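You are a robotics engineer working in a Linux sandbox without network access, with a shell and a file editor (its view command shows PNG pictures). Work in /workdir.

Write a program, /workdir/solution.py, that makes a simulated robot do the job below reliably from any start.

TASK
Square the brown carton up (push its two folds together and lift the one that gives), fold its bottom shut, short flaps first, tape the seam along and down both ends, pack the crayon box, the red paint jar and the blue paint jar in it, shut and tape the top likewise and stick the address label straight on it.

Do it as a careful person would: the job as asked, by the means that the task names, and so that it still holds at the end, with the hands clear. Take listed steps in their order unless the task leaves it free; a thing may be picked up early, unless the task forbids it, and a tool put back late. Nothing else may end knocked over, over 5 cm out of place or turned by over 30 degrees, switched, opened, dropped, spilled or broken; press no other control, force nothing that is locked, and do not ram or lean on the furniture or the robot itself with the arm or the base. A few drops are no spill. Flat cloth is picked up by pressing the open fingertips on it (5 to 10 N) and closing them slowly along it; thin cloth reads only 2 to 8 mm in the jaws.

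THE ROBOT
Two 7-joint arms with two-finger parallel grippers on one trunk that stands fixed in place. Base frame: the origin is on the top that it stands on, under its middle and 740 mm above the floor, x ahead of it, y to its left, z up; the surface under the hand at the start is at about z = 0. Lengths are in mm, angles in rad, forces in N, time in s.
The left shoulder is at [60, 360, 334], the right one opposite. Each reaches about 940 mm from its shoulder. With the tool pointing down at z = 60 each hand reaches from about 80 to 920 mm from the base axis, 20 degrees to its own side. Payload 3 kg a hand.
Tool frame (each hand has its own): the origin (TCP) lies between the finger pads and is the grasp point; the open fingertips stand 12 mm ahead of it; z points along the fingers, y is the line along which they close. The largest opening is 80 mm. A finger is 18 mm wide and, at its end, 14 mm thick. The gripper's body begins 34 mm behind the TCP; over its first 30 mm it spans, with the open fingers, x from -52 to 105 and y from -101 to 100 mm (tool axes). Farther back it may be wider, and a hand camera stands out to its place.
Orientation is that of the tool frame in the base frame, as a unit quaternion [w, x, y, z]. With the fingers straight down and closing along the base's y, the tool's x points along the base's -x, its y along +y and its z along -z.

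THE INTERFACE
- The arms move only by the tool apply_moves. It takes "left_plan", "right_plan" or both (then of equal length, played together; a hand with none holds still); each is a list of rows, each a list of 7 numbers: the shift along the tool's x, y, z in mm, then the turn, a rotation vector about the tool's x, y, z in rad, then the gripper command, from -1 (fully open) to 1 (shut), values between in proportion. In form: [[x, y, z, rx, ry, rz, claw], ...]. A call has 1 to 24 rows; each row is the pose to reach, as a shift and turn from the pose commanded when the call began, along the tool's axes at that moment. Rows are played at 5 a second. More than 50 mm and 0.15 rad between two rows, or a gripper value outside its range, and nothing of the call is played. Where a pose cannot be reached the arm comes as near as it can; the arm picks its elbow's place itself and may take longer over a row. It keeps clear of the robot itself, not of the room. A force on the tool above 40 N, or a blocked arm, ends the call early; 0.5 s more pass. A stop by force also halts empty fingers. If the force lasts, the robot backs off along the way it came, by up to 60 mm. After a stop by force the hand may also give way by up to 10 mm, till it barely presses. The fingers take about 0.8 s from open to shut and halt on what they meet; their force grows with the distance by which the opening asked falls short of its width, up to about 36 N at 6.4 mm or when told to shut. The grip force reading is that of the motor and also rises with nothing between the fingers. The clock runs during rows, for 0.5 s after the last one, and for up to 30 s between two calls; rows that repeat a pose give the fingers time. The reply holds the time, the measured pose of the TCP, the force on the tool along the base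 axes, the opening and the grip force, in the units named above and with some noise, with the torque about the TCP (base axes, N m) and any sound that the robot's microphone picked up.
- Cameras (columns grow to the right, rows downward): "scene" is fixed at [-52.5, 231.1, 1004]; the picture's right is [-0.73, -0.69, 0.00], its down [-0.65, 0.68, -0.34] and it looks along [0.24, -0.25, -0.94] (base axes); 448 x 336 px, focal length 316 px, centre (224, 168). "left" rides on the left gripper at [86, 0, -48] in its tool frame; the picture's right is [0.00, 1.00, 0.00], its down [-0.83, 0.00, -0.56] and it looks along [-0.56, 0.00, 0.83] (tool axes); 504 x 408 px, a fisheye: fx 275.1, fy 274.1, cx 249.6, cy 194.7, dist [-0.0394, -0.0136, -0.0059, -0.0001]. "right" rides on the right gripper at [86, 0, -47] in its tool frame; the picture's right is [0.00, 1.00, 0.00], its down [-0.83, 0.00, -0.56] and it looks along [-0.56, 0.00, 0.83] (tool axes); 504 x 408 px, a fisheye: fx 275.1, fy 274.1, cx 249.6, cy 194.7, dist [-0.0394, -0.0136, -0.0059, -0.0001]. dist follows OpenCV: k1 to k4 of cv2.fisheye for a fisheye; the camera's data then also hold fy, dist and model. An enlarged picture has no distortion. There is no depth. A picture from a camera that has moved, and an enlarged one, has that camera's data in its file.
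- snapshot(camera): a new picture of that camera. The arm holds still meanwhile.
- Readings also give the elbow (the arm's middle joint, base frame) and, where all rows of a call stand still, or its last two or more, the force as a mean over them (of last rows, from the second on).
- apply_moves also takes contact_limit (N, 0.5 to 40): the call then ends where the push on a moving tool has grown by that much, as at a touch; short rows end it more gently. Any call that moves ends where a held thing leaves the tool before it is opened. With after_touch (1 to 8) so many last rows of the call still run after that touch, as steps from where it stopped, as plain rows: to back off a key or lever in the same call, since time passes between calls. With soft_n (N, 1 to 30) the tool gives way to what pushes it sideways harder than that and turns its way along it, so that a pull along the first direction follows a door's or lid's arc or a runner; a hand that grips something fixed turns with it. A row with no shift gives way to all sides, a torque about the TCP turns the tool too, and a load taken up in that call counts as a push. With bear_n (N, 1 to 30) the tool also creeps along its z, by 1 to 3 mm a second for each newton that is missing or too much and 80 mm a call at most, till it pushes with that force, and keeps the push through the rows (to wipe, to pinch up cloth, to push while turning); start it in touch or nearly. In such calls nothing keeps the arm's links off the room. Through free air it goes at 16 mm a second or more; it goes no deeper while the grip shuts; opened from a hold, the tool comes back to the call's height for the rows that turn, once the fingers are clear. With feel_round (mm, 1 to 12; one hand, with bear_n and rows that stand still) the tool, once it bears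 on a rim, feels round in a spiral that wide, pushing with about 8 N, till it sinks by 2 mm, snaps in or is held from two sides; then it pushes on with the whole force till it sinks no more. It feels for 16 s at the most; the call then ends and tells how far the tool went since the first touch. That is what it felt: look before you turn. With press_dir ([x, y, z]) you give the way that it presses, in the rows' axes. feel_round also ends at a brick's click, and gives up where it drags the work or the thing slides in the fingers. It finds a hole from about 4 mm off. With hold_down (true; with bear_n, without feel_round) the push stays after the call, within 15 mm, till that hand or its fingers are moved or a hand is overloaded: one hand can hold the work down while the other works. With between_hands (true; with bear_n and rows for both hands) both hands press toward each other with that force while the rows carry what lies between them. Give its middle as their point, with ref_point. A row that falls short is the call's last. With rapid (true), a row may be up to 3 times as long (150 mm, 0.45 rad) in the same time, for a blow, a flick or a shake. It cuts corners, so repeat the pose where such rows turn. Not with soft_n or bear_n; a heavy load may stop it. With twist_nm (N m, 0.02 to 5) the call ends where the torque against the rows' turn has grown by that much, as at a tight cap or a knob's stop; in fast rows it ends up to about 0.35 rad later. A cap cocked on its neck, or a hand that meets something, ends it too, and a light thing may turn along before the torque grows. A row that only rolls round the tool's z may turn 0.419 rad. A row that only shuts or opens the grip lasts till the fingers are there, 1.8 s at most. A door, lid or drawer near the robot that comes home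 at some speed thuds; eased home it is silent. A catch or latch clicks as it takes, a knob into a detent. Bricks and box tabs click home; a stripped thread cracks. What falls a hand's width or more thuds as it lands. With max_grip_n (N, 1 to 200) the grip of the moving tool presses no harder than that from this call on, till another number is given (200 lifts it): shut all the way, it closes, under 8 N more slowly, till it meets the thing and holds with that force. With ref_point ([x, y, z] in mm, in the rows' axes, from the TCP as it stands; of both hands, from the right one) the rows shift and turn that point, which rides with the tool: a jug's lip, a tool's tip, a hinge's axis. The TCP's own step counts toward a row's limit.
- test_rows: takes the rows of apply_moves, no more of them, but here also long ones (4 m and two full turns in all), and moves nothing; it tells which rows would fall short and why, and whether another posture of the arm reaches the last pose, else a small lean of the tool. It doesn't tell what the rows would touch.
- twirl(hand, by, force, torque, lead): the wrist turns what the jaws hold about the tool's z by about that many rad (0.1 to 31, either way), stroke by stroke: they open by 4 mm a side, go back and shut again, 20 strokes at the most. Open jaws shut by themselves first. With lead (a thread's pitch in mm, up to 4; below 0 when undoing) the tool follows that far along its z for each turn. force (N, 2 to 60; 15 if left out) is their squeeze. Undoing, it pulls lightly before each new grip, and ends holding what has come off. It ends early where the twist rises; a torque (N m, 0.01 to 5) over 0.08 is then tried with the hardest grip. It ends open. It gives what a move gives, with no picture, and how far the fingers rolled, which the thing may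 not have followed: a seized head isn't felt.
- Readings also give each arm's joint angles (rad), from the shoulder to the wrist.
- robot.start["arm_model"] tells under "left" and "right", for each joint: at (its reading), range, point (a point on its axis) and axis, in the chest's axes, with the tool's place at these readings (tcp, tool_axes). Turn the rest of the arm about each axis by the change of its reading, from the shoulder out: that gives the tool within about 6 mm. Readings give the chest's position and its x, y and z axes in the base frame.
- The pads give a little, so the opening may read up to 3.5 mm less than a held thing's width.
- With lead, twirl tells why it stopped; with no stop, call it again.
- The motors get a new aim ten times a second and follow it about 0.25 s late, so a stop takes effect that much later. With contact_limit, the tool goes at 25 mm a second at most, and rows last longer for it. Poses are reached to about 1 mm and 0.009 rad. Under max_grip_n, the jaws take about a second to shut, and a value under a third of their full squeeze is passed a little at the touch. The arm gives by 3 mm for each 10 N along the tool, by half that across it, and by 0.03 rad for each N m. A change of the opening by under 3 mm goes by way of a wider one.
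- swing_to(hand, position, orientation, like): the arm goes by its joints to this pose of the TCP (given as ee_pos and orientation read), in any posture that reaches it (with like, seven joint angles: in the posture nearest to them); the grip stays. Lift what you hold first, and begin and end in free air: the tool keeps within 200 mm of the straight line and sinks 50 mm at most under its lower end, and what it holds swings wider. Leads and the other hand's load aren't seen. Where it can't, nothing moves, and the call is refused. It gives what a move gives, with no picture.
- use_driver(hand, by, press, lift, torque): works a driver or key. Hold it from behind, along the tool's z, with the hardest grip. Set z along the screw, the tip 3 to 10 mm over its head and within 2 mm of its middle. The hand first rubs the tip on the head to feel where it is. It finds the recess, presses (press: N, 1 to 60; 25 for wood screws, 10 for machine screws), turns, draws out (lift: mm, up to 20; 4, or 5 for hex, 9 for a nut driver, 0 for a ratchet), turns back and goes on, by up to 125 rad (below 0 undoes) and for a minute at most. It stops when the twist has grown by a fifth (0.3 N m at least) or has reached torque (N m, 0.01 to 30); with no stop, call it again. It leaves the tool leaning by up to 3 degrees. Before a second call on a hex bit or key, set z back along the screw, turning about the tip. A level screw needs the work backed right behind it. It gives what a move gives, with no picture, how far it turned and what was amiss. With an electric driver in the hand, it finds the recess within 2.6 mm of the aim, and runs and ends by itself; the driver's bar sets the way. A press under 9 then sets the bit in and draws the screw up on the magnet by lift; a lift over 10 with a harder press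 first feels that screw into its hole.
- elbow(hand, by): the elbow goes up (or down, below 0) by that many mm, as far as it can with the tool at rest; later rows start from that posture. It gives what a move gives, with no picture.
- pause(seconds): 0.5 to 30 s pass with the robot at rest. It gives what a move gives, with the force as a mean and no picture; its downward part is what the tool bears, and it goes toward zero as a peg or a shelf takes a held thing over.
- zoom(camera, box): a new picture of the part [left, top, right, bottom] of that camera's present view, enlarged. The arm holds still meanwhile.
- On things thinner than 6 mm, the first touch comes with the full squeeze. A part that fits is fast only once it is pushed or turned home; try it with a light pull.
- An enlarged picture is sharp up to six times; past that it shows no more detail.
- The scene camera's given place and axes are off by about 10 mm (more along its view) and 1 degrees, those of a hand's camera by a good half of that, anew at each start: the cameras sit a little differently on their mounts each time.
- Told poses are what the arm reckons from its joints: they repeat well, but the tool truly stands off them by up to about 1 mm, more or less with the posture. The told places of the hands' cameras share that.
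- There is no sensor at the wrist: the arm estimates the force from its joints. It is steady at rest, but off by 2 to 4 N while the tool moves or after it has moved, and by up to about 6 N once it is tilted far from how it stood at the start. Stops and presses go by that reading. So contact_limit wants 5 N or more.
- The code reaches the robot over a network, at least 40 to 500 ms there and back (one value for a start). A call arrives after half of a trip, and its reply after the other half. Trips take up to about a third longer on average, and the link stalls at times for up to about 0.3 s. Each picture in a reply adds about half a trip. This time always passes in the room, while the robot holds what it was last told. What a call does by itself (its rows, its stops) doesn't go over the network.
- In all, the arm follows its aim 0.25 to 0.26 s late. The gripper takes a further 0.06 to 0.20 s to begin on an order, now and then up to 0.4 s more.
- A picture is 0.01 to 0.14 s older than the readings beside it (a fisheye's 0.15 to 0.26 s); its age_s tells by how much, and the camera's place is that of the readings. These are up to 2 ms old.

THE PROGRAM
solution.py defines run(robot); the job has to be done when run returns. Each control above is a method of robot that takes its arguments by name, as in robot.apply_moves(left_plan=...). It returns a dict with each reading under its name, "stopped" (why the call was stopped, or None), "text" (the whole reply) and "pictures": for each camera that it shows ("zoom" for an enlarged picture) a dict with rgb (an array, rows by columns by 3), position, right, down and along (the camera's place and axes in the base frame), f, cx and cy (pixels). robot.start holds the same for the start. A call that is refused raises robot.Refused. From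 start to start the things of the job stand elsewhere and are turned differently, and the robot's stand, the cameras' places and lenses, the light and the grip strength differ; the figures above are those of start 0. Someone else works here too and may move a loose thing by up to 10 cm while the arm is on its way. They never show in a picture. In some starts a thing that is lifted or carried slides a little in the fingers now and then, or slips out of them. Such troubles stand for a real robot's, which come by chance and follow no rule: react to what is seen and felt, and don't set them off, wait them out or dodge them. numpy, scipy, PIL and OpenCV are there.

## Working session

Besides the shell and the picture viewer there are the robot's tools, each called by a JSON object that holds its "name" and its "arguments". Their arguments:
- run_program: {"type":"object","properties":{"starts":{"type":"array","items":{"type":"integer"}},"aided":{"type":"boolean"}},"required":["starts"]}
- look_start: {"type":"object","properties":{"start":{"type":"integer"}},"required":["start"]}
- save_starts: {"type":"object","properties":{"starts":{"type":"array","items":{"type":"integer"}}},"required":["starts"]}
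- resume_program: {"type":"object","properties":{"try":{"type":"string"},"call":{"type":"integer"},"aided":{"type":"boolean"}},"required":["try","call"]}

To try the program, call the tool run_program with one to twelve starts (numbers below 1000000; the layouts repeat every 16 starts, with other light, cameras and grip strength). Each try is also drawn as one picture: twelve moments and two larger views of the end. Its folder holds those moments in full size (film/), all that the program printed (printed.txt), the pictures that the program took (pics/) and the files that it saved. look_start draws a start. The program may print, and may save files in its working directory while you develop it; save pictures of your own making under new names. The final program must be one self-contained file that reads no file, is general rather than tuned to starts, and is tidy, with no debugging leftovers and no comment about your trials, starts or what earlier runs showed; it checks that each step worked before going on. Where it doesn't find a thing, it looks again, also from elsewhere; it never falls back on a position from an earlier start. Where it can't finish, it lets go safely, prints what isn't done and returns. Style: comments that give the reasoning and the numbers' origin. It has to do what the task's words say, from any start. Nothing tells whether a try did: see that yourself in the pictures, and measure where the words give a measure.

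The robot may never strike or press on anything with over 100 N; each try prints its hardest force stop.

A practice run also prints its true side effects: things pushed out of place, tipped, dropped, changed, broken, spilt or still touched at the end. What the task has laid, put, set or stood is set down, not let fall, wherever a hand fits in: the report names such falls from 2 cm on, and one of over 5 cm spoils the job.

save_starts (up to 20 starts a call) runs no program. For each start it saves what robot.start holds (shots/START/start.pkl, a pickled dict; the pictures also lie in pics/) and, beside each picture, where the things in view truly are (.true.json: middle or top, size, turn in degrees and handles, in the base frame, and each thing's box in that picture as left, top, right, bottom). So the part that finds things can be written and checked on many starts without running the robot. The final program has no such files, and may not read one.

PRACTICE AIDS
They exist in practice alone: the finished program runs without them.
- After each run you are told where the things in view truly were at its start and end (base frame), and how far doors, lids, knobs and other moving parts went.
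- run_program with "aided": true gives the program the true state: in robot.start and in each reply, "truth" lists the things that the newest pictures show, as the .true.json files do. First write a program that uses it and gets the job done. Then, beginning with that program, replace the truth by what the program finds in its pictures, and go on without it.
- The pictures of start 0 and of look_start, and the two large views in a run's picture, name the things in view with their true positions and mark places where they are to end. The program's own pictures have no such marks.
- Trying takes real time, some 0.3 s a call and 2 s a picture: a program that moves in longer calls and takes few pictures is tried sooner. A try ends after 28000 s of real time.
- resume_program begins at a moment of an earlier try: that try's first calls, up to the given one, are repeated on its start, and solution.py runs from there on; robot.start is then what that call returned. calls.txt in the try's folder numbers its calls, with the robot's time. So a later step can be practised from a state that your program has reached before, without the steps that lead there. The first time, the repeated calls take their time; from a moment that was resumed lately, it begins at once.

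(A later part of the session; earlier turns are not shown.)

```bash
cd /workdir && python3 lg.py 064_start135 2 | cut -c1-220 | head -120
```

```text
== runs/064_start135
2 s8 STEP 8 pack the crayon box clock 0 real 0 cpu 1
2 s8 choices left 689 (64 joint@(0, 3)/1)
3 s8 swing left [399.8 -119.8 286.3] q [0.64 0.17 0.22 2.01 0.47 1.00 0.64] off 0.02 None
4 s8 swing left [358.4 13.5 272.9] q [0.73 -0.15 0.04 2.40 0.36 1.00 0.46] off 0.00 None
6 s8 choices left 636 (109 joint@(0, 3)/1)
7 s8 swing left [357.7 -83.6 272.5] q [0.89 0.18 0.05 1.95 0.11 1.30 0.99] off 0.01 None
9 s8 spot crayon box 240 sup 0.18 [432.3 -284.4] 103.3 moved 251.5 ERR [3.31 3.65] -2.34 z 33.0 tilt 90
9 s8 spot crayon box 240 sup 0.92 [431.0 -277.6] -78.0 moved 246.2 ERR [-3.00 -3.86] -0.99 z 33.0 tilt 90
9 s8 item at [-43.1 27.9 30.0]
9 s9 STEP 9 pack the red paint jar clock 670.9 real 18 cpu 9
10 s9 rows left t 679.7 [358.0 -83.8 272.6] err [0.25 -0.20 0.12] 0.00 F [1.30 0.90 1.00] w 71.5 q [0.89 0.18 0.05 1.95 0.11 1.29 0.98] None
10 s9 choices left 191 (19 blue paint jar@(3, 41)/28)
11 s9 swing left [337.0 36.6 162.9] q [1.27 0.36 -0.48 2.09 0.24 1.47 0.71] off 0.04 None
12 s9 swing left [277.4 153.0 90.6] q [1.80 0.54 -1.08 2.47 0.59 1.35 0.25] off 0.05 None
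13 s9 swing left [280.1 213.0 130.5] q [2.42 0.83 -1.75 2.83 1.01 1.29 -0.28] off 0.00 None
14 s9 spot red paint jar 16 sup 0.98 [277.5 213.5] 0.00 moved 0.56 ERR [0.49 -0.54] 18.0 z 26.0
15 s9 rows left t 690.6 [279.4 213.8 40.3] err [0.25 0.26 -0.20] 0.00 F [0.40 -0.20 -1.20] w 71.5 q [2.06 0.76 -1.26 2.78 1.25 1.06 -0.40] None
16 s9 rows left t 692.6 [279.2 213.7 40.4] err [0.05 0.16 -0.10] 0.00 F [0.60 0.20 -1.50] w 46.9 q [2.06 0.76 -1.27 2.78 1.25 1.06 -0.40] None
16 s9 take red paint jar 46.9
17 s9 rows left t 694.3 [278.8 213.5 110.3] err [-0.35 -0.04 -0.20] 0.00 F [0.10 -0.90 -4.00] w 46.9 q [2.37 0.77 -1.67 2.84 1.04 1.21 -0.29] None
18 s9 rows left t 698.6 [414.7 -223.8 204.0] err [0.42 0.05 0.32] 0.00 F [0.50 0.30 0.40] w 46.9 q [1.69 1.03 -1.19 1.45 1.27 1.63 1.28] None
19 s9 spot carton 16 sup 0.80 [434.2 -227.8] 107.2 moved 9.00 ERR [-0.02 0.79] -0.20 z 50.0 tilt 90
20 s9 held red paint jar [0.53 0.76 19.0] 66.0 12 w 46.9
21 s9 rows left t 701.6 [405.8 -222.8 113.9] err [0.37 0.09 0.22] 0.00 F [1.90 -0.90 0.30] w 46.9 q [1.69 1.14 -1.12 1.48 1.36 1.53 1.19] None
22 s9 rows left t 705.9 [405.0 -223.1 47.7] err [-0.43 -0.21 0.02] 0.00 F [2.00 -1.00 -0.20] w 46.9 q [1.65 1.23 -1.04 1.45 1.41 1.46 1.17] None
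23 s9 rows left t 707.2 [405.0 -223.1 47.8] err [-0.43 -0.21 0.12] 0.00 F [2.40 -0.80 0.80] w 55.9 q [1.65 1.23 -1.04 1.45 1.41 1.46 1.17] None
24 s9 rows left t 710.0 [405.4 -222.8 204.0] err [-0.03 0.09 0.32] 0.00 F [1.20 -2.00 -1.70] w 55.9 q [1.72 1.02 -1.19 1.47 1.26 1.62 1.26] None
25 s9 spot red paint jar 16 sup 0.98 [400.1 -222.2] 136.2 moved 2.02 ERR [1.63 -1.54] 21.8 z 26.0 tilt 6
25 s9 item at [15.4 31.0 8.00]
25 s10 STEP 10 pack the blue paint jar clock 710.0 real 53 cpu 12
26 s10 rows left t 711.9 [405.4 -223.1 203.7] err [-0.03 -0.21 0.02] 0.00 F [1.80 -0.60 -1.60] w 71.8 q [1.71 1.02 -1.19 1.47 1.26 1.62 1.26] None
26 s10 choices left 265 (28 table@(3, 53)/30)
27 s10 swing left [476.0 -50.5 180.5] q [1.45 0.68 -0.93 1.78 0.85 1.43 0.92] off 0.06 None
28 s10 swing left [442.2 139.2 140.4] q [1.09 0.30 -0.62 2.25 0.30 1.14 0.38] off 0.05 None
29 s10 swing left [363.6 239.4 130.5] q [0.88 -0.07 -0.46 2.71 -0.21 0.86 -0.19] off 0.06 None
30 s10 spot blue paint jar 16 sup 0.98 [363.5 241.1] 0.00 moved 0.79 ERR [0.50 -0.12] 18.0 z 26.0
31 s10 rows left t 724.1 [364.8 240.1 40.4] err [0.14 0.14 -0.10] 0.00 F [1.60 0.90 -0.80] w 71.8 q [0.77 0.25 -0.32 2.69 -0.09 0.58 -0.27] None
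32 s10 rows left t 726.1 [364.8 240.1 40.3] err [0.14 0.14 -0.20] 0.00 F [1.20 0.70 -0.70] w 46.6 q [0.77 0.25 -0.32 2.69 -0.09 0.58 -0.27] None
32 s10 take blue paint jar 46.6
33 s10 rows left t 727.8 [364.1 240.6 110.7] err [-0.56 0.64 0.20] 0.00 F [1.40 -0.50 -2.20] w 46.6 q [0.78 0.00 -0.35 2.71 -0.18 0.80 -0.21] None
34 s10 rows left t 732.5 [455.4 -207.9 203.5] err [0.11 -0.44 -0.18] 0.00 F [-1.00 -0.40 -0.50] w 46.6 q [0.98 0.53 0.07 1.70 -0.61 0.90 -1.96] None
35 s10 spot carton 16 sup 0.74 [434.0 -228.8] 107.4 moved 1.03 ERR [0.87 0.25] -0.43 z 50.0 tilt 90
36 s10 held blue paint jar [0.28 -0.64 20.6] -129.0 12 w 46.6
37 s10 rows left t 735.5 [454.7 -208.3 114.2] err [-0.26 0.07 0.52] 0.00 F [-0.10 1.30 -0.20] w 46.6 q [1.01 0.68 0.02 1.70 -0.66 0.76 -1.87] None
38 s10 rows left t 740.2 [454.9 -208.5 51.1] err [-0.06 -0.13 3.42] 0.01 F [-2.70 0.50 -1.00] w 46.6 q [1.02 0.80 0.00 1.66 -0.70 0.67 -1.81] row 17 (left hand): touch
39 s10 rows left t 741.7 [455.0 -208.5 51.2] err [0.10 0.00 0.10] 0.00 F [0.20 1.30 3.10] w 55.6 q [1.02 0.80 0.00 1.66 -0.70 0.68 -1.81] None
40 s10 rows left t 744.6 [454.2 -209.8 203.0] err [-0.76 -1.43 -0.68] 0.01 F [-0.30 0.30 -1.50] w 55.6 q [0.97 0.54 0.09 1.68 -0.61 0.91 -1.96] None
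41 s10 spot blue paint jar 16 sup 0.98 [459.7 -206.8] -101.6 moved 2.69 ERR [-1.58 -1.01] -31.4 z 26.0 tilt 6
41 s10 item at [13.3 -31.1 8.00]
42 s10 rows left t 747.4 [454.2 -210.7 302.9] err [-0.76 -2.33 -0.78] 0.01 F [0.10 1.30 -2.00] w 55.6 q [0.95 0.43 0.13 1.60 -0.55 1.08 -2.06] None
42 s10 choices left 66 (36 room2@(0, 16)/1)
43 s10 swing left [566.6 161.6 376.3] q [0.44 -0.04 0.02 2.02 -0.28 1.18 -1.28] off 0.09 None
44 s10 swing left [435.3 431.1 385.6] q [-0.24 -0.52 0.07 2.44 -0.02 1.27 -0.48] off 0.02 None
45 s10 swing left [399.8 479.1 400.1] q [-0.34 -0.63 0.00 2.49 0.00 1.28 -0.34] off 0.00 None
45 s10 choices right 69 (36 room2@(0, 16)/1)
46 s10 swing right [400.2 -479.9 399.8] q [-0.47 -0.63 0.10 2.49 0.07 1.28 -0.41] off 0.00 None
46 s10 DONE 755.3 real 95 cpu 15
```

```bash
cd /workdir && python3 lg.py 062_start135 2 250 272 | cut -c1-240; sed -n 255,272p runs/062_start135/calls.txt | cut -c1-200
```

```text
== runs/062_start135
251 s spot carton 16 sup 0.82 [443.2 -227.8] 109.1 moved 1.75
252 s rows left t 624.8 [404.5 -215.2 156.5] err [0.17 0.15 -0.28] 0.01 F [0.50 0.90 0.90] w 0.00 q [0.34 0.62 0.68 1.98 -0.69 0.38 0.23] None
252 s rows right t 624.8 [482.8 -240.2 156.7] err [0.63 -0.05 -0.08] 0.00 F [-1.80 -0.40 2.70] w 0.00 q [0.14 0.04 0.05 2.54 0.57 0.71 -2.18] None
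253 s rows left t 629.6 [329.7 -241.8 107.5] err [-3.34 -1.77 4.22] 0.01 F [-6.50 0.50 8.40] w 0.00 q [0.58 0.66 0.52 1.99 -0.82 0.28 0.48] None
253 s rows right t 629.6 [556.9 -213.9 107.9] err [3.44 1.57 4.62] 0.01 F [5.00 5.80 11.1] w 0.00 q [0.14 0.33 0.08 2.28 0.58 0.65 -2.17] None
253 s fold long -118 None -118.0 [-6.50 0.50 8.40] [5.00 5.80 11.1]
254 s rows left t 634.1 [366.1 -228.4 242.6] err [-0.13 0.14 -0.02] 0.01 F [0.70 -0.80 -0.50] w 0.00 q [0.27 0.45 0.85 2.00 -0.53 0.51 0.20] None
254 s rows right t 634.1 [520.1 -226.6 242.5] err [-0.17 0.36 -0.12] 0.00 F [-2.70 -0.50 0.20] w 0.00 q [0.12 -0.04 0.06 2.37 0.46 0.93 -2.02] None
254 s choices right 68 (36 room2@(0, 16)/1)
255 s swing right [400.1 -480.3 399.8] q [-0.48 -0.63 0.11 2.49 0.07 1.28 -0.40] off 0.03 None
255 s8 STEP 8 pack the crayon box clock 637.5 cpu 96
256 s8 rows left t 639.2 [365.9 -228.7 242.7] err [-0.33 -0.16 0.08] 0.00 F [0.40 -1.00 -1.50] w 71.8 q [0.27 0.46 0.85 2.00 -0.53 0.51 0.19] None
256 s8 choices left 172 (9 red paint jar@(3, 55)/27)
257 s8 swing left [381.9 -77.6 163.9] q [0.38 0.26 0.55 2.27 -0.16 0.61 0.33] off 0.00 None
258 s8 swing left [324.2 135.3 116.7] q [0.48 -0.02 0.14 2.73 0.49 0.72 0.54] off 0.09 None
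259 s8 spot crayon box 16 sup 0.97 [347.5 145.3] -69.5 moved 1.68
260 s8 rows left t 646.8 [324.2 136.4 26.5] err [0.46 -0.04 0.00] 0.00 F [1.90 -0.10 -0.30] w 71.8 q [0.54 0.29 0.11 2.67 0.67 0.48 0.36] None
261 s8 rows left t 648.8 [324.2 136.5 26.6] err [0.46 0.06 0.10] 0.00 F [3.10 0.30 -1.30] w 50.5 q [0.54 0.29 0.11 2.67 0.67 0.48 0.36] None
261 s8 take crayon box 50.5
262 s8 rows left t 650.5 [323.0 137.1 96.7] err [-0.74 0.66 0.20] 0.00 F [0.60 -1.20 -1.70] w 50.5 q [0.55 0.04 0.07 2.73 0.53 0.65 0.51] None
263 s8 rows left t 653.0 [367.4 -32.8 199.1] err [-60.7 231.8 0.35] 0.25 F [1.40 -0.40 -2.40] w 0.00 q [0.62 0.10 0.17 2.32 0.61 0.89 0.65] row 9 (left hand): the held thing left the tool
264 s8 lost? 0.00
265 s8 rows left t 656.8 [368.3 -31.8 199.4] err [0.90 1.00 0.30] 0.00 F [1.10 0.20 -0.30] w 80.0 q [0.61 0.10 0.17 2.32 0.60 0.89 0.65] None
265 s8 FAILED the crayon box slipped out of the fingers pack > move > move_both > follow > check_hold
266 s8 rows left t 659.0 [368.1 -32.0 299.3] err [0.70 0.80 0.20] 0.00 F [1.30 -0.20 -1.10] w 80.0 q [0.59 -0.06 0.16 2.24 0.54 1.11 0.77] None
268 s8 spot crayon box 16 sup 0.00 [403.8 -35.7] -71.4 moved 14.5
268 s8 spot crayon box 130 sup 0.39 [250.8 53.9] -75.4 moved 162.9
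268 s8 choices left 647 (61 joint@(0, 3)/1)
269 s8 swing left [349.3 21.3 272.1] q [0.70 -0.18 0.06 2.44 0.37 1.00 0.46] off 0.02 None
271 s8 spot crayon box 200 sup 0.19 [248.5 47.3] -76.5 moved 161.7
271 s8 choices left 69 (36 room2@(0, 16)/1)
272 s8 swing left [451.1 247.4 341.2] q [0.21 -0.41 0.01 2.46 0.17 1.15 0.07] off 0.00 None
255 637.5 s swing_to
256 639.2 s apply_moves
257 642.0 s swing_to
258 643.9 s swing_to
259 644.3 s snapshot
260 646.8 s apply_moves
261 648.8 s apply_moves
262 650.5 s apply_moves
263 653.0 s apply_moves
264 654.9 s pause
265 656.8 s apply_moves
266 659.0 s apply_moves
267 659.4 s snapshot
268 659.9 s snapshot
269 662.3 s swing_to
270 663.7 s pause
271 664.0 s snapshot
272 667.3 s swing_to
```

```bash
cd /workdir && cat src/f_eyes.py src/e_things.py
```

```text
# ------------------------------------------------------------------ looking

# Places within each hand's easy reach, among which to choose one that is bare.
BARE = {"left": list(itertools.product((280, 380, 480), (20, 110, 200))), "right": [(390, -470), (360, -540)]}


def down(heading, lean=0.0):
    """Axes of a tool that points down, its camera toward the heading and its back leaning that way."""
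    return turn(Z, heading) @ turn(Y, lean) @ axes(-Z, x=X)


class Eyes(Motion):
    """Finds things with the hand cameras. The scene camera is left aside: it is too coarse for
    this work, and the arms hide much from it."""

    def __init__(self, robot):
        super().__init__(robot)
        self.mount = {h: inv(self.arm[h].T) @ View(robot.start["pictures"][h]).told for h in OTHER}
        self.fix = {h: np.eye(4) for h in OTHER}

    def view(self, hand):
        picture = self.robot.snapshot(camera=hand)["pictures"][hand]
        palm = Block((-22, -101, -96), (22, 101, -29), self.arm[hand].T)
        return View(picture, self.fix[hand], self.frame + [arm.as_obstacle() for arm in self.arm.values()] + [palm])

    def look(self, hand, eye, target, turns=range(0, 360, 45)):
        """A view of a point from a place, the picture's right toward any of `turns` (degrees);
        given as a list, which is empty if the camera can't get there."""
        cameras = [pose(eye, axes(vec(*target) - eye, x=level(a * DEG))) for a in turns]
        try:
            self.travel(hand, *[[T @ inv(self.mount[hand])] for T in cameras], least=15)
        except Failed:
            log("no look", hand, vec(*eye))  #DEV
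            return []
        self.rest()     # pictures are older than the readings, so the arm must have come to rest
        return [self.view(hand)]

    def calibrate(self, hand, stations):
        """Learn how the hand's camera sits from views of the table; gives these views."""
        views = [view for eye, target, a in stations for view in self.look(hand, eye, target, [a])]
        if MOCK: return views  #DEV
        middle = np.mean([target for _, target, _ in stations], 0)
        points = grid(pose(middle), np.arange(-250, 300.0), np.arange(-300, 300.0))
        shown = {view: view.sees(points[::5, ::5]).repeat(5, 0).repeat(5, 1) for view in views}
        matches = [(a, b, *table_matches(a, b, points, shown[a], shown[b]))
                   for a, b in itertools.combinations(views, 2)]
        self.fix[hand], agreeing = mount_error(matches, self.random)
        log("calibrated", hand, self.fix[hand][:3, 3], rotvec(self.fix[hand][:3, :3]) / DEG, agreeing, [len(m[2]) for m in matches])  #DEV
        for view in views:
            view.T = view.told @ self.fix[hand]
        return views

    def others(self, thing):
        return [other for other in self.things if other is not thing]

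    def match(self, thing, views, reach, spin):
        """The best pose for a thing within `reach` mm and `spin` degrees of its own, and its support."""
        spin *= DEG * (abs(thing.T[2, 2]) < 0.9 or isinstance(thing.marked[0], Block))      # else it is round
        if MOCK: views = []  #DEV
        return dev_spot(self, thing, views, reach, spin, *fit(thing, views, self.others(thing), reach, spin))  #DEV
        return fit(thing, views, self.others(thing), reach, spin)

    def spot(self, thing, views, *ranges, guesses=None):
        """Look for a thing in ever wider ranges (reach, spin) till it shows clearly, and update its
        pose. A chance likeness just where the thing was expected is rare, so that counts for more."""
        expected, found = thing.T, []
        for guess, (reach, spin) in itertools.product(guesses or [expected], ranges):
            thing.T = guess
            T, support = self.match(thing, views, reach, spin)
            found.append((support * (4 / 3 if gap(T, expected)[0] < 12 else 1), T))
            if found[-1][0] > 0.9:
                break
        support, T = max(found, key=lambda f: f[0])
        thing.T = T if support >= thing.enough else expected
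        return support >= thing.enough

    def search(self, thing, hands, reach=240, spin=90):
        """Look for a thing from one side after another. One that may have fallen can lie any way
        round and on top of another, which it takes two views to tell."""
        middle, views, loose = thing.middle(), [], isinstance(thing, Loose)
        for bearing, hand in itertools.product((150, 210, 90, 270, 0, 180), hands):
            eye = vec(*middle[:2], 330 + middle[2] / 2) + 130 * level(bearing * DEG)
            eye[0] = np.clip(eye[0], 260, 520)      # where the hands have room
            if self.arm[OTHER[hand]].as_obstacle().distance(eye) < 200:
                self.park(OTHER[hand])
            new = self.look(hand, eye, middle)
            views = views[-1:] + new
            if new and len(views) > loose:
                if self.spot(thing, views, (reach, 180 if loose else spin), guesses=thing.guesses()):
                    return
        raise Failed(f"the {thing.name} was not found")

    def find(self, thing, hands=tuple(OTHER)):
        """Update a thing's pose; tells whether the hands could stay where they were for that."""
        views = [self.view(hand) for hand in hands]
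        if self.spot(thing, views, (16, 6), (130, 45)):
            return True
        self.search(thing, hands)
        return False

    def approach(self, thing, paths, **how):
        """Bring one hand or both to the start of their work on a thing. paths(T) gives each hand's
        choice of paths for the thing at T. The thing may be moved while the arms are on their way,
        so it is looked at on arrival. Gives each hand's path, fitted to what was seen."""
        how.setdefault("skip", [thing])
        for _ in range(5):
            planned, choices = thing.T, paths(thing.T)
            if len(choices) == 2:
                chosen = self.travel_both(choices, **how)
            else:
                chosen = {hand: self.travel(hand, *choices[hand], **how) for hand in choices}
            stayed = self.find(thing, list(chosen))
            off, askew = gap(planned, thing.T)
            if stayed and off < 12 and askew < 5 * DEG:
                return {hand: paths(thing.T)[hand][number] for hand, number in chosen.items()}
        raise Failed(f"the {thing.name} was never where the hands came to it")

    def reach_for(self, thing, hand, paths, **how):
        return self.approach(thing, lambda T: {hand: paths(T)}, **how)[hand]

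    # -------------------------------------------------------------- after a mishap

    def lower(self, hand):
        """Lower what the hand holds till it rests, let go, and draw the fingers away."""
        arm = self.arm[hand]
        self.touch(hand, -Z * arm.aim[2, 3])
        self.let_go(hand, min(arm.width + 24, 80), arm.T @ inv(arm.held_at))
        self.follow(**{hand: [arm.aim @ pose(-Z * 60)]}, speed=40)

    def set_down(self, hand, tilted=UPRIGHT):
        """Put down what the hand holds, with these axes and on bare table if it can get there."""
        arm = self.arm[hand]
        place = max(BARE[hand], key=lambda p: min(thing.distance(vec(*p, 50)) for thing in self.things))
        grips = [arm.held.lying(turn(Z, a * DEG) @ tilted, (*place, 0)) @ arm.held_at
                 for a in (-30, 0, -60, -100, 45, -140, 90, 135, 180)]      # best first, for the tape gun
        for path in ([moved(G, Z * 70), moved(G, Z * 30)] for G in grips):
            if self.choices(hand, [path], 5):
                self.travel(hand, path)
                break
        self.lower(hand)

    def put_right(self, thing, hand):
        """Take a fallen thing as it lies and set it down on bare table, tipped toward its proper side."""
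        rest, arm = thing.rest(), self.arm[hand]
        self.park(OTHER[hand])
        self.grip(hand, rest.width + 28)

        def paths(T):
            """To the grips at which the hand points down and stays off the thing and the table."""
            ends = [thing.lying(R, (0, 0, 0)) for R in (rest.turned, tilted)]
            for side, lean in itertools.product((1, -1), (-45, -30, -20, 0, 20, 30, 45)):
                G = pose(rest.pinch, turn(rest.across, lean * DEG) @ axes(-rest.turned[2], y=side * rest.across))
                centres = at(G, HAND_BALLS[:, :3])
                room = [at(end, centres)[:, 2] for end in ends] + [thing.distance(at(thing.T, centres))]
                if (room > HAND_BALLS[:, 3]).all() and all((end @ G)[2, 2] < -0.35 for end in ends):
                    yield [T @ G @ pose(-Z * 90), T @ G]

        how, tilted = {"skip": [thing], "fingers": False, "least": -20}, rest.tilted
        if not self.choices(hand, paths(thing.T), **how):
            tilted = rest.turned        # first bring it within better reach
        log("put right", thing.name, [r is rest for r in thing.rests].index(True), tilted is rest.tilted)  #DEV
        path = self.reach_for(thing, hand, lambda T: list(paths(T)), **how)
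        if thing.rest() is rest:
            self.move(hand, *path, speed=60)
            self.take(hand, thing, rest.width, np.insert(thing.rims()[::3], 3, 10, axis=1))
            self.shift(hand, Z * 60, speed=60)
            self.set_down(hand, tilted)
            self.search(thing, [hand], 120)

    def fetch(self, thing, hand, opening, paths, **how):
        """Like reach_for, for a thing that may have fallen so that it can't be taken as it lies."""
        for _ in range(4):
            if thing.upright():
                with contextlib.suppress(Failed):
                    self.grip(hand, opening)
                    path = self.reach_for(thing, hand, paths, **how)
                    if thing.upright():
                        return path
            self.put_right(thing, hand)
        raise Failed(f"the {thing.name} would not lie so that it can be taken")

    def insist(self, action, *arguments, tries=5):
        """Repeat an action that fails. Each action begins from whatever state it finds."""
        for tries_left in reversed(range(tries)):
            try:
                if self.fallen:
                    self.search(*self.fallen)
                    self.fallen = None
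                return action(*arguments)
            except Failed as why:
                log("FAILED", why, " > ".join(f.name for f in traceback.extract_tb(sys.exc_info()[2])[1:]))  #DEV
                if not tries_left:
                    self.fallen = None
                    raise
                print(f"Trying again, as {why}.")
                for hand in ("right", "left"):
                    self.rise(hand)


# ------------------------------------------------------------------ the things of the job
# Their sizes were measured in pictures. A tint weighs the logarithms of red, green and blue;
# with weights that sum to 0, shadows and wood grain drop out, and as only its step across an
# outline counts, so does a colour cast. Each is divided by about half of that step.

BROWN = vec(1, -0.6, -0.4) / 0.07
ORANGE = vec(1, 0, -1) / 0.3
RED = vec(1, -1.5, 0.5) / 0.3
BLUE = vec(-1, 0, 1) / 0.5
YELLOW = vec(-0.5, 1.5, -1) / 0.35
WHITE = vec(-1, 0, 1) / 0.15
BRIGHT = vec(0, 0, 1) / 0.3
# Card in a glare is no browner than the table, only redder; against its own inside it differs in light.
CARD = [BROWN, 6 * RED, 0.7 * BRIGHT, -0.7 * BRIGHT]

HALF_LONG, HALF_WIDE, FLAP = 104.0, 74.0, 71.0      # the carton outside, and a flap's length
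HINGE = {"short": vec(102, 0, 44), "long": vec(72, 0, 48)}      # from the middle of the walls
SHUT, ON_FLAPS = 50.0, 119.0        # from there to a shut end, and to the tips of open flaps
BOARD_TOP = 6.0
HUB, ROLLER = vec(37, 8), vec(141.5, -50.5, 28)     # the middles of the tape gun's roll and roller
HANDLE = 22.0                                       # the width of its handle in the jaws
LEAFLET_FACE = pose((0, -96.5, 0), turn(X, -29.3 * DEG))


class Carton(Thing):
    """Its frame lies on the table under its middle, x along the long walls. Its shape is told by
    quarters:     by how many quarter turns about x the end that is being worked on is off upright;
    walls:        the angle between the walls, which hinge at their inner faces (200 by 140 mm);
    short, long:  the angles of that end's flaps, in degrees from open (0) toward shut (90);
    lower:        the same for the flaps of the other end."""

    def __init__(self, **shape):
        super().__init__("carton", CARD, [], enough=0.65)
        self.shape = {"quarters": 0, "walls": 90, "short": 0, "long": 0, "lower": 0}
        self.reshape(**shape)

    def reshape(self, **changes):
        self.shape = shape = {**self.shape, **changes}
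        across = 70 * level(shape["walls"] * DEG)
        self.height = across[1] + 4 if shape["quarters"] else SHUT if shape["lower"] else ON_FLAPS
        middle = pose(Z * self.height, turn(X, shape["quarters"] * np.pi / 2))
        walls = (("short", 70, flat_pose(100, 0, (shape["walls"] - 90) * DEG)),
                 ("long", 100, flat_pose(*across[:2], np.pi / 2)))
        self.marked = []
        for (kind, half, wall), side in itertools.product(walls, (0, np.pi)):
            sheet, up = middle @ flat_pose(0, 0, side) @ wall @ pose(2 * X), HINGE[kind][2]
            self.marked.append(Block((-2, -half, -up), (2, half, up), sheet))
            for end, angle in ((np.pi, shape["lower"]), (0, shape[kind])):
                flap = sheet @ pose(R=turn(X, end)) @ pose(Z * up, turn(Y, -angle * DEG))
                self.marked.append(Block((-2, 2 - half, 0), (2, half - 2, FLAP), flap))

    def variant(self, **changes):
        other = copy.copy(self)
        other.reshape(**changes)
        return other


def leaflet(T=None):
    """A sheet that leans back (toward y) on two fins."""
    return Thing("leaflet", [WHITE], [Block((-210, 0, 0), (210, 1.5, 304), LEAFLET_FACE)],
                 [Block((-185, -30, 0), (185, 0, 210), pose((0, 96, 0), turn(X, 26 * DEG)))], T)


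# One way for a thing to lie, and how it is put right from there. turned: its axes; pinch, across,
# width: where the jaws take it, along which of its axes, and how wide it is there; tilted: its axes
# as it is set down again, past the angle from which it tips toward its proper side.
Rest = collections.namedtuple("Rest", "turned pinch across width tilted")
UPRIGHT = np.eye(3)
ITEM_LEVELS = (4, 27, 105)      # on the table, the board or the carton's floor; on the box; on a flap


class Loose(Thing):
    """A thing that may slip out of the fingers, and land in any of its rests at any of the levels."""

    def __init__(self, name, tints, marked, plain, rests, levels, enough):
        super().__init__(name, tints, marked, plain, enough=enough)
        self.rests, self.levels = rests, levels

    def rest(self):
        return max(self.rests, key=lambda rest: rest.turned[2] @ self.T[2, :3])

    def upright(self):
        return self.rest().turned is UPRIGHT

    def guesses(self):
        return [self.lying(rest.turned, (*self.middle()[:2], z)) for z in self.levels for rest in self.rests]


def tape_gun():
    """Lying on its side plate, x toward its nose; the handle and the roll's hub are red. It can also
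    stand on its roll and nose, on its roll and handle, or on its back. With the plate upward, it
    needs two quarter turns."""
    nose, tail, back = (turn(Y, a * DEG) @ turn(X, b * DEG) for a, b in ((48, -90), (-22, -90), (-7, 90)))
    rests = [Rest(UPRIGHT, (-42, -19, 31), Y, HANDLE, UPRIGHT),
             Rest(nose, (-58, -19, 27), Z, 28, turn(X, 40 * DEG) @ nose),
             Rest(turn(X, 180 * DEG), (-52, -19, 23), Y, HANDLE, nose),
             Rest(tail, (-58, -19, 27), Z, 28, turn(X, 40 * DEG) @ tail),
             Rest(back, (37, 48, 29), Z, 50, turn(X, -40 * DEG) @ back)]
    return Loose("tape gun", [[RED], [RED], [ORANGE]],
                 [Block((-153.5, -30, 13), (-25, -8, 40)), Post(HUB, 37, 53.5, 54.5), Post(HUB, 54, 5, 53)],
                 [Block((-39, -35, 0), (80, 25, 3)), Post(ROLLER, 14, 0, 51),
                  Block((-85, -8, 0), (0, 14, 51), flat_pose(*ROLLER[:2], -48 * DEG))], rests, [0], 0.5)


def label():
    """x runs from the end that is pinched to the other."""
    return Thing("label", [BRIGHT], [Block((-45, -31, -0.3), (45, 31, 0.3))])


FEEDER = Block((-21, -58, -75), (93, 58, -1))       # under the label, which overhangs it by 24 mm


def goods_board():
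    return Thing("goods board", [BROWN], [Block((-85, -80, 0), (85, 80, BOARD_TOP))])


def crayon_box():
    """Nothing else is yellow, and in the dark of the carton only some of its edges show."""
    rests = [Rest(UPRIGHT, (0, 0, 21), X, 52, UPRIGHT),
             Rest(turn(Y, 90 * DEG), (-18, 0, 11), Z, 22, turn(Y, 55 * DEG)),
             Rest(turn(X, 90 * DEG), (0, 30, 11), X, 52, turn(X, 25 * DEG))]
    return Loose("crayon box", [YELLOW], [Block((-26, -47.5, 0), (26, 47.5, 22))], [], rests, ITEM_LEVELS, 0.4)


def jar(name, tint):
    """Lid and paint have the same tint, but the paint shows only dimly through the glass."""
    rests = [Rest(UPRIGHT, (0, 0, 34), X, 48, UPRIGHT),
             Rest(turn(X, 90 * DEG), (0, 0, 19), X, 45.5, turn(X, 22 * DEG)),
             Rest(turn(X, 180 * DEG), (0, 0, 16), X, 45.5, turn(X, 112 * DEG))]
    return Loose(name, [tint], [Post((0, 0), 24, 31, 40)], [Post((0, 0), 22, 0, 28)], rests, ITEM_LEVELS, 0.6)
```

```bash
cd /workdir && cat src/i_job.py
```

```text
# ------------------------------------------------------------------ packing, the label, and the whole job

# Where the cameras first look from, at what, and how they are turned. The views overlap and are
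# turned differently, as calibrate needs.
STATIONS = {"left": [((380, 230, 360), (300, 150, 0), 90), ((330, 120, 420), (380, -40, 0), 200),
                     ((280, 20, 380), (240, 0, 0), 150), ((295, 210, 345), (150, 140, 0), 60)],
            "right": [((300, -250, 400), (180, -260, 0), 90), ((320, -430, 420), (380, -330, 0), 20),
                      ((330, -560, 380), (200, -500, 0), 120), ((380, -600, 380), (330, -560, 0), 170)]}
LEAFLET_ASIDE = flat_pose(515, -835, -90 * DEG)     # the table is bare at its far right
FLOOR = 8.0                                         # of the carton: two layers of card

# How an item is held and stowed. The hand is too long for the carton, so it goes in rolled toward
# one end and leaning over one side, and stands the item on its lower edge. The short flaps will
# sweep through both ends of the carton: the low box may lie there, the jars must keep to the middle.
#   width, height: the item's; pinch: where the fingertips come, in the item's frame;
#   turns: how the hand may stand to it; slot: its middle's pose in the carton just before it is let go.
Stowage = collections.namedtuple("Stowage", "width height pinch turns slot")
BOX_STOWAGE = Stowage(52, 22, (0, 30, 9), (0, 180), pose((-35, 3, 36), turn(Y, 22 * DEG) @ turn(X, 10 * DEG)))
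JAR_STOWAGES = [Stowage(48, 40, (0, 3, 23), range(0, 360, 45),
                        pose((15, 29 * side, 39.5), turn(Z, (90 - 61 * side) * DEG) @ turn(Y, -12 * side * DEG)))
                for side in (1, -1)]

LABEL_BALLS = np.array([(x, y, -2, 12) for x in (-35, 0, 35) for y in (-22, 0, 22)], float)
PINCH = -33.0       # the fingertips' x on the label: the less of its glue they touch, the better
# Ways of the pinched point, as x and z from the label's middle. When the label is laid, its free
# end meets the carton first; then it bends down flat as the hand sinks.
PEEL = [(-75, 60), (-55, 0), (PINCH, 0), (-31, 15), (-22, 40), (-5, 70), (20, 110)]
LAY = [(-10, 95), (-10, 62), (-20, 50), (-25.5, 40), (-29, 30), (-30.5, 24)]
WITHDRAW = [(-39, 30), (-65, 34), (-105, 70)]


def label_grip(swing):
    """The tool on the label: one finger above, one below, turned by `swing` degrees in its plane."""
    return placed(turn(Z, swing * DEG) @ axes(X, x=Y), (0, 0, TIP), PINCH * X)


def label_tilt(pitch, x=PINCH, z=0.0):
    """The label tipped down by `pitch` degrees about its pinched point, with that point at x, z.
    The wrist can't point level, so the label is always held tipped."""
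    return placed(turn(Y, pitch * DEG), PINCH * X, (x, 0, z))


class Job(TapeWork):

    def __init__(self, robot):
        super().__init__(robot)
        self.leaflet, self.board, self.label = leaflet(), goods_board(), label()
        self.feeder = Thing("label feeder", [], [FEEDER])
        self.items = dict(zip([crayon_box(), jar("red paint jar", RED), jar("blue paint jar", BLUE)],
                              [BOX_STOWAGE] + JAR_STOWAGES))
        self.leaflet_home = None

    def survey(self):
        """Calibrate both hand cameras and find everything, each thing in its part of the table.
        Till then the arms stay above the height of whatever may stand there."""
        self.things = []
        self.unseen = [Block((430, -450, 0), (722, 110, 275)), Block((-100, -700, 0), (722, 400, 130))]
        self.follow(**{h: [moved(arm.aim, Z * max(0, 350 - arm.aim[2, 3]))] for h, arm in self.arm.items()})
        views = {hand: self.calibrate(hand, STATIONS[hand]) for hand in ("right", "left")}

        def locate(thing, hands, x, y, z, yaw, reach, spin):
            thing.T = flat_pose(x, y, yaw * DEG, z)
            if not self.spot(thing, [view for hand in hands for view in views[hand]], (reach, spin)):
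                self.search(thing, hands, reach + 60, min(spin + 30, 90))
            self.things.append(thing)

        locate(self.leaflet, ["right", "left"], 510, -165, 0, -90, 150, 30)
        locate(self.carton, ["right", "left"], 150, -200, 0, -90, 180, 50)
        locate(self.gun, ["right"], 170, -540, 0, 10, 160, 60)
        locate(self.label, ["left"], 30, 160, 75, 0, 110, 50)
        for item in self.items:
            locate(item, ["left"], 310, 120, BOARD_TOP, 0, 230, 90)
        locate(self.board, ["left"], *np.mean([item.T[:2, 3] for item in self.items], 0), 0, 0, 80, 90)
        self.feeder.T = self.label.T
        self.things.append(self.feeder)
        self.unseen = []
        self.park("left")

    # -------------------------------------------------------------- the leaflet

    def move_leaflet(self, goal):
        """Pinch the leaflet's upper edge and carry it just above the table. On its way in, the hand
        first stops in front of that edge, to see the face."""
        def way_in(camera):
            edge, R = LEAFLET_FACE @ pose((0, 1, 293)), turn(Y, -35 * camera * DEG) @ axes(-Z, x=camera * X)
            return [edge @ pose(R=turn(X, a * DEG) @ R) @ pose(-Z * d) for a, d in ((45, 110), (12, 45), (0, 0))]

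        def lifting(T, way):
            return [T @ P for P in way] + [moved(T @ way[-1], Z * 4)]

        def paths(T):
            return [lifting(T, way_in(camera)) + lifting(goal, way_in(camera))[::-1] for camera in (1, -1)]

        self.grip("right", 50)
        path = self.reach_for(self.leaflet, "right", paths, least=-8)
        if self.leaflet_home is None:
            self.leaflet_home = self.leaflet.T
        self.move("right", *path[1:3], speed=90)
        self.take("right", self.leaflet, 3.5)
        self.follow(right=path[3:-2])
        short = self.arm["right"].aim @ inv(path[-3])       # of the goal, if the arm was stopped
        self.let_go("right", 50, short @ goal)
        self.move("right", *[short @ P for P in path[-2:]])
        self.find(self.leaflet, ["right"])
        off, askew = gap(self.leaflet.T, goal)
        if off > 25 or askew > 12 * DEG:
            raise Failed("the leaflet did not stay where it was put")

    def return_leaflet(self):
        self.park("left")
        self.move_leaflet(self.leaflet_home)

    def clear_place(self):
        """Take the carton toward the robot, off the leaflet's place and off its way there."""
        lane = [leaflet(T) for T in densify([LEAFLET_ASIDE, self.leaflet_home], 60, 1)]
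        self.things += lane
        places = [min((flat_pose(x, y, a * DEG) for x in range(340, 229, -10)), key=lambda T: self.crowding([T]))
                  for y in (-130, -160, -100, -190, -70) for a in (100, 115)]
        del self.things[-len(lane):]
        outline = self.carton.rims()
        places = [T for T in places if all(passing.distance(at(T, outline)).min() > 10 for passing in lane)]
        self.carry(self.best_place(places, self.carton.marked, lambda T: [(self.carton.T, T)]))

    # -------------------------------------------------------------- packing

    def at_carton(self, thing):
        """Whether the thing lies in or on the carton."""
        return (np.abs(at(inv(self.carton.T), thing.T[:3, 3])[:2]) < (HALF_LONG - 20, HALF_WIDE - 20)).all()

    def pack(self, item):
        how = self.items[item]
        grip = placed(turn(X, 22 * DEG) @ axes(-Z, x=Y), (0, 0, TIP), how.pinch)
        balls = np.array([(0, y, 26, 26) for y in (-how.pinch[1], how.pinch[1])], float)

        def stowing(T):
            end = T @ how.slot @ pose(-Z * how.height / 2) @ grip
            return [[moved(end, Z * 150), moved(end, Z * 60), end]]

        def picking(T):
            """An item may have fallen next to the carton, so the hand keeps off that as well as it can."""
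            grips = [T @ pose(R=turn(Z, a * DEG)) @ grip for a in how.turns]
            room = [(self.carton.distance(at(G, HAND_BALLS[:, :3])) - HAND_BALLS[:, 3]).min() for G in grips]
            return [[moved(G, Z * 90), G, moved(G, Z * 70)] + stowing(self.carton.T)[0]
                    for G, spare in zip(grips, room) if spare > min(0, max(room) - 15)]

        if self.arm["left"].held:
            self.travel("left", *stowing(self.carton.T), skip=[self.carton], least=-8)
        elif not self.at_carton(item):
            path = self.fetch(item, "left", 72, picking, skip=[item, self.board, self.carton], least=-3)
            self.move("left", *path[:2], speed=80)
            self.take("left", item, how.width, balls)
            self.move("left", path[2], speed=100)
            self.move("left", moved(between(path[2], path[3], 0.4), Z * 0.6 * (path[3] - path[2])[2, 3]), path[3])
        if self.arm["left"].held:
            if not self.find(self.carton, ["left"]):
                self.travel("left", *stowing(self.carton.T), skip=[self.carton], least=-8)
            dev_held(self, "left")  #DEV
            above, inside, end = stowing(self.carton.T)[0]
            self.move("left", above, inside)
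            self.touch("left", -Z * 66, speed=20)
            resting = self.carton.T @ how.slot
            self.let_go("left", how.width + 8, flat_pose(*resting[:2, 3], yaw_of(resting), FLOOR))
            self.move("left", self.arm["left"].aim @ pose(-Z * 15), above, speed=80)   # out from under a lid's rim
            self.find(item, ["left"])
        log("item at", at(inv(self.carton.T), item.T[:3, 3]))  #DEV
        if not self.at_carton(item):
            raise Failed(f"the {item.name} is not in the carton")
        self.things.remove(item)

    # -------------------------------------------------------------- the label

    def label_place(self):
        """On the long flap nearer to the robot, along the seam."""
        return self.top() @ flat_pose(0, HALF_WIDE / 2, np.pi)

    def over_label(self, x, z, y=0):
        """The right tool, with the edge of its fingertips at this point of the label's place."""
        return self.label_place() @ placed(down(0, 25 * DEG), (9, 0, TIP), (x, y, z))

    def peel_label(self):
        """Pinch the end that overhangs the feeder, and draw it up and over."""
        holds = list(itertools.product((38, 44), (25, 10, -10)))

        def paths(T):
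            return [[T @ label_tilt(pitch, *p) @ label_grip(swing) for p in PEEL] for pitch, swing in holds]

        self.grip("left", 24)
        self.park("right")
        path = self.reach_for(self.label, "left", paths, skip=[self.label, self.feeder])
        grip = label_grip(holds[np.argmin([gap(other[0], path[0])[1] for other in paths(self.label.T)])][1])
        self.move("left", *path[:3], speed=50)
        self.follow(left=[(moved(path[2], Z * 3), 0)], speed=5, dwell=5)    # the end bends up in the jaws
        for T in path[3:]:      # a call for each, since the robot may stop as the label settles in the jaws
            self.follow(left=[T], speed=40)
        log("take label", self.arm["left"].width, self.match(self.label, [self.view("left")], 16, 6)[1])  #DEV
        if MOCK: self.arm["left"].width = 0.3  #DEV
        if self.arm["left"].width < 0.15 and self.spot(self.label, [self.view("left")], (16, 6)):
            raise Failed("the label stayed on the feeder")
        self.hold("left", self.label, grip, LABEL_BALLS)

    def lay_label(self):
        """The left hand lays the label down, and lets go while the right one holds it there."""
        arm = self.arm["left"]

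        def poses(steps):
            return [self.label_place() @ label_tilt(45, *p) @ arm.held_at for p in steps]

        self.travel("left", poses([(-60, 130)] + LAY), load=NO_LOAD, least=-5, fingers=False)
        self.grip("right", 80)
        self.reach_for(self.carton, "right", lambda T: [[self.over_label(*p) for p in ((105, 170), (30, 30), (30, 0))]],
                       least=-5)
        self.move("left", *poses(LAY[:1]))
        # The right camera faces the label, and sees whether it has turned in the jaws.
        view, hanging = self.view("right"), label()
        view.robot, hanging.T = [], arm.T @ inv(arm.held_at) @ label_tilt(4)    # it droops that much
        seen, support = fit(hanging, [view], [], 10, 15 * DEG, hanging.T[:3, :3])
        log("hanging", support, (inv(hanging.T) @ seen)[:3, 3], yaw_of(inv(hanging.T) @ seen) / DEG); dev_dump("hang", (hanging, view, seen))  #DEV
        if support > 0.4:
            arm.held_at = about(PINCH * X, Z, -yaw_of(inv(hanging.T) @ seen)) @ arm.held_at
        for T in poses(LAY):
            self.follow(left=[T], speed=30)
        self.move("right", (self.over_label(90, 80), 24), self.over_label(30, 30), self.over_label(30, 6), speed=80)
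        self.follow(right=[self.over_label(30, -3)], speed=20)
        self.let_go("left", 12, self.label_place())
        self.things.remove(self.label)
        self.move("left", *poses(WITHDRAW[:2]), speed=20)
        self.move("left", *poses(WITHDRAW[2:]))
        self.move("right", self.over_label(30, 15))

    def place_label(self):
        if self.at_carton(self.label):
            return
        if not self.arm["left"].held:
            self.peel_label()
        self.lay_label()

    def press_label(self):
        """Press the label on all over, and see that it lies straight."""
        self.park("left")
        self.grip("right", 24)
        for x in (38, 12, -14, -40):
            self.move("right", *[self.over_label(x, z, y) for y in (-8, 8) for z in (8, 2, -3, 8)], speed=50)
        self.move("right", (self.over_label(50, 80), 80))
        if not self.spot(self.label, [self.view("right")], (30, 20)):
            raise Failed("the label is not seen on the carton")
        log("label", gap(self.label.T, self.label_place())[0], gap(self.label.T, self.label_place())[1] / DEG)  #DEV
        if gap(self.label.T, self.label_place())[1] > 6 * DEG:
            raise Failed("the label sticks askew")

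    # -------------------------------------------------------------- the order of the work

    def stages(self):
        """What there is to do, as steps of a name, an action and its arguments. Within a stage, each
        step needs the ones before it; the later stages need only the first."""
        return [[("find the things", self.survey),
                 ("move the leaflet aside", self.move_leaflet, LEAFLET_ASIDE),
                 ("square the carton", self.square),
                 ("stand it bottom up", self.stand_bottom_up),
                 ("fold the bottom shut", self.shut_flaps, 156, 3),
                 ("tape the bottom", self.tape),
                 ("turn the carton over", self.turn_over),
                 ("spread the top flaps", self.spread_flaps),
                 *[(f"pack the {item.name}", self.pack, item) for item in self.items],
                 ("fold the top shut", self.shut_flaps, 160, 15),
                 ("bring the carton to the taping place", self.bring_to_taping),
                 ("tape the top", self.tape)],
                [("put the tape gun back", self.return_gun)],
                [("lay the label on", self.place_label),
                 ("press the label on", self.press_label)],
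                [("take the carton off the leaflet's place", self.clear_place),
                 ("put the leaflet back", self.return_leaflet)]]

    def steps(self): return [step for stage in self.stages() for step in stage]  #DEV
    def work(self, steps):
        """Do the steps in turn till one fails for good; gives those that are left undone."""
        for number, (name, *action) in enumerate(steps):
            try:
                dev_step(self, name)  #DEV
                self.insist(*action)
            except Exception as why:    # whatever it is, the hands must still let go safely
                if not isinstance(why, Failed): log("CRASH", traceback.format_exc()[-700:])  #DEV
                print(f"Could not {name}: {why}.")
                self.clear_hands()
                return steps[number:]
        return []

    def clear_hands(self):
        for hand, arm in self.arm.items():
            for action in (self.set_down, self.lower):
                with contextlib.suppress(Failed):
                    if arm.held:
                        action(hand)
            with contextlib.suppress(Failed):
                self.rise(hand)
                self.park(hand)


def run(robot):
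    job = Job(robot)
    sealing, *finishing = job.stages()
    undone = job.work(sealing)
    sealed = not undone
    for steps in finishing:
        undone += job.work(steps) if sealed else steps
    job.clear_hands()
    print(f"Not done: {'; '.join(step[0] for step in undone)}." if undone else "The carton is packed, taped and labelled.")
```

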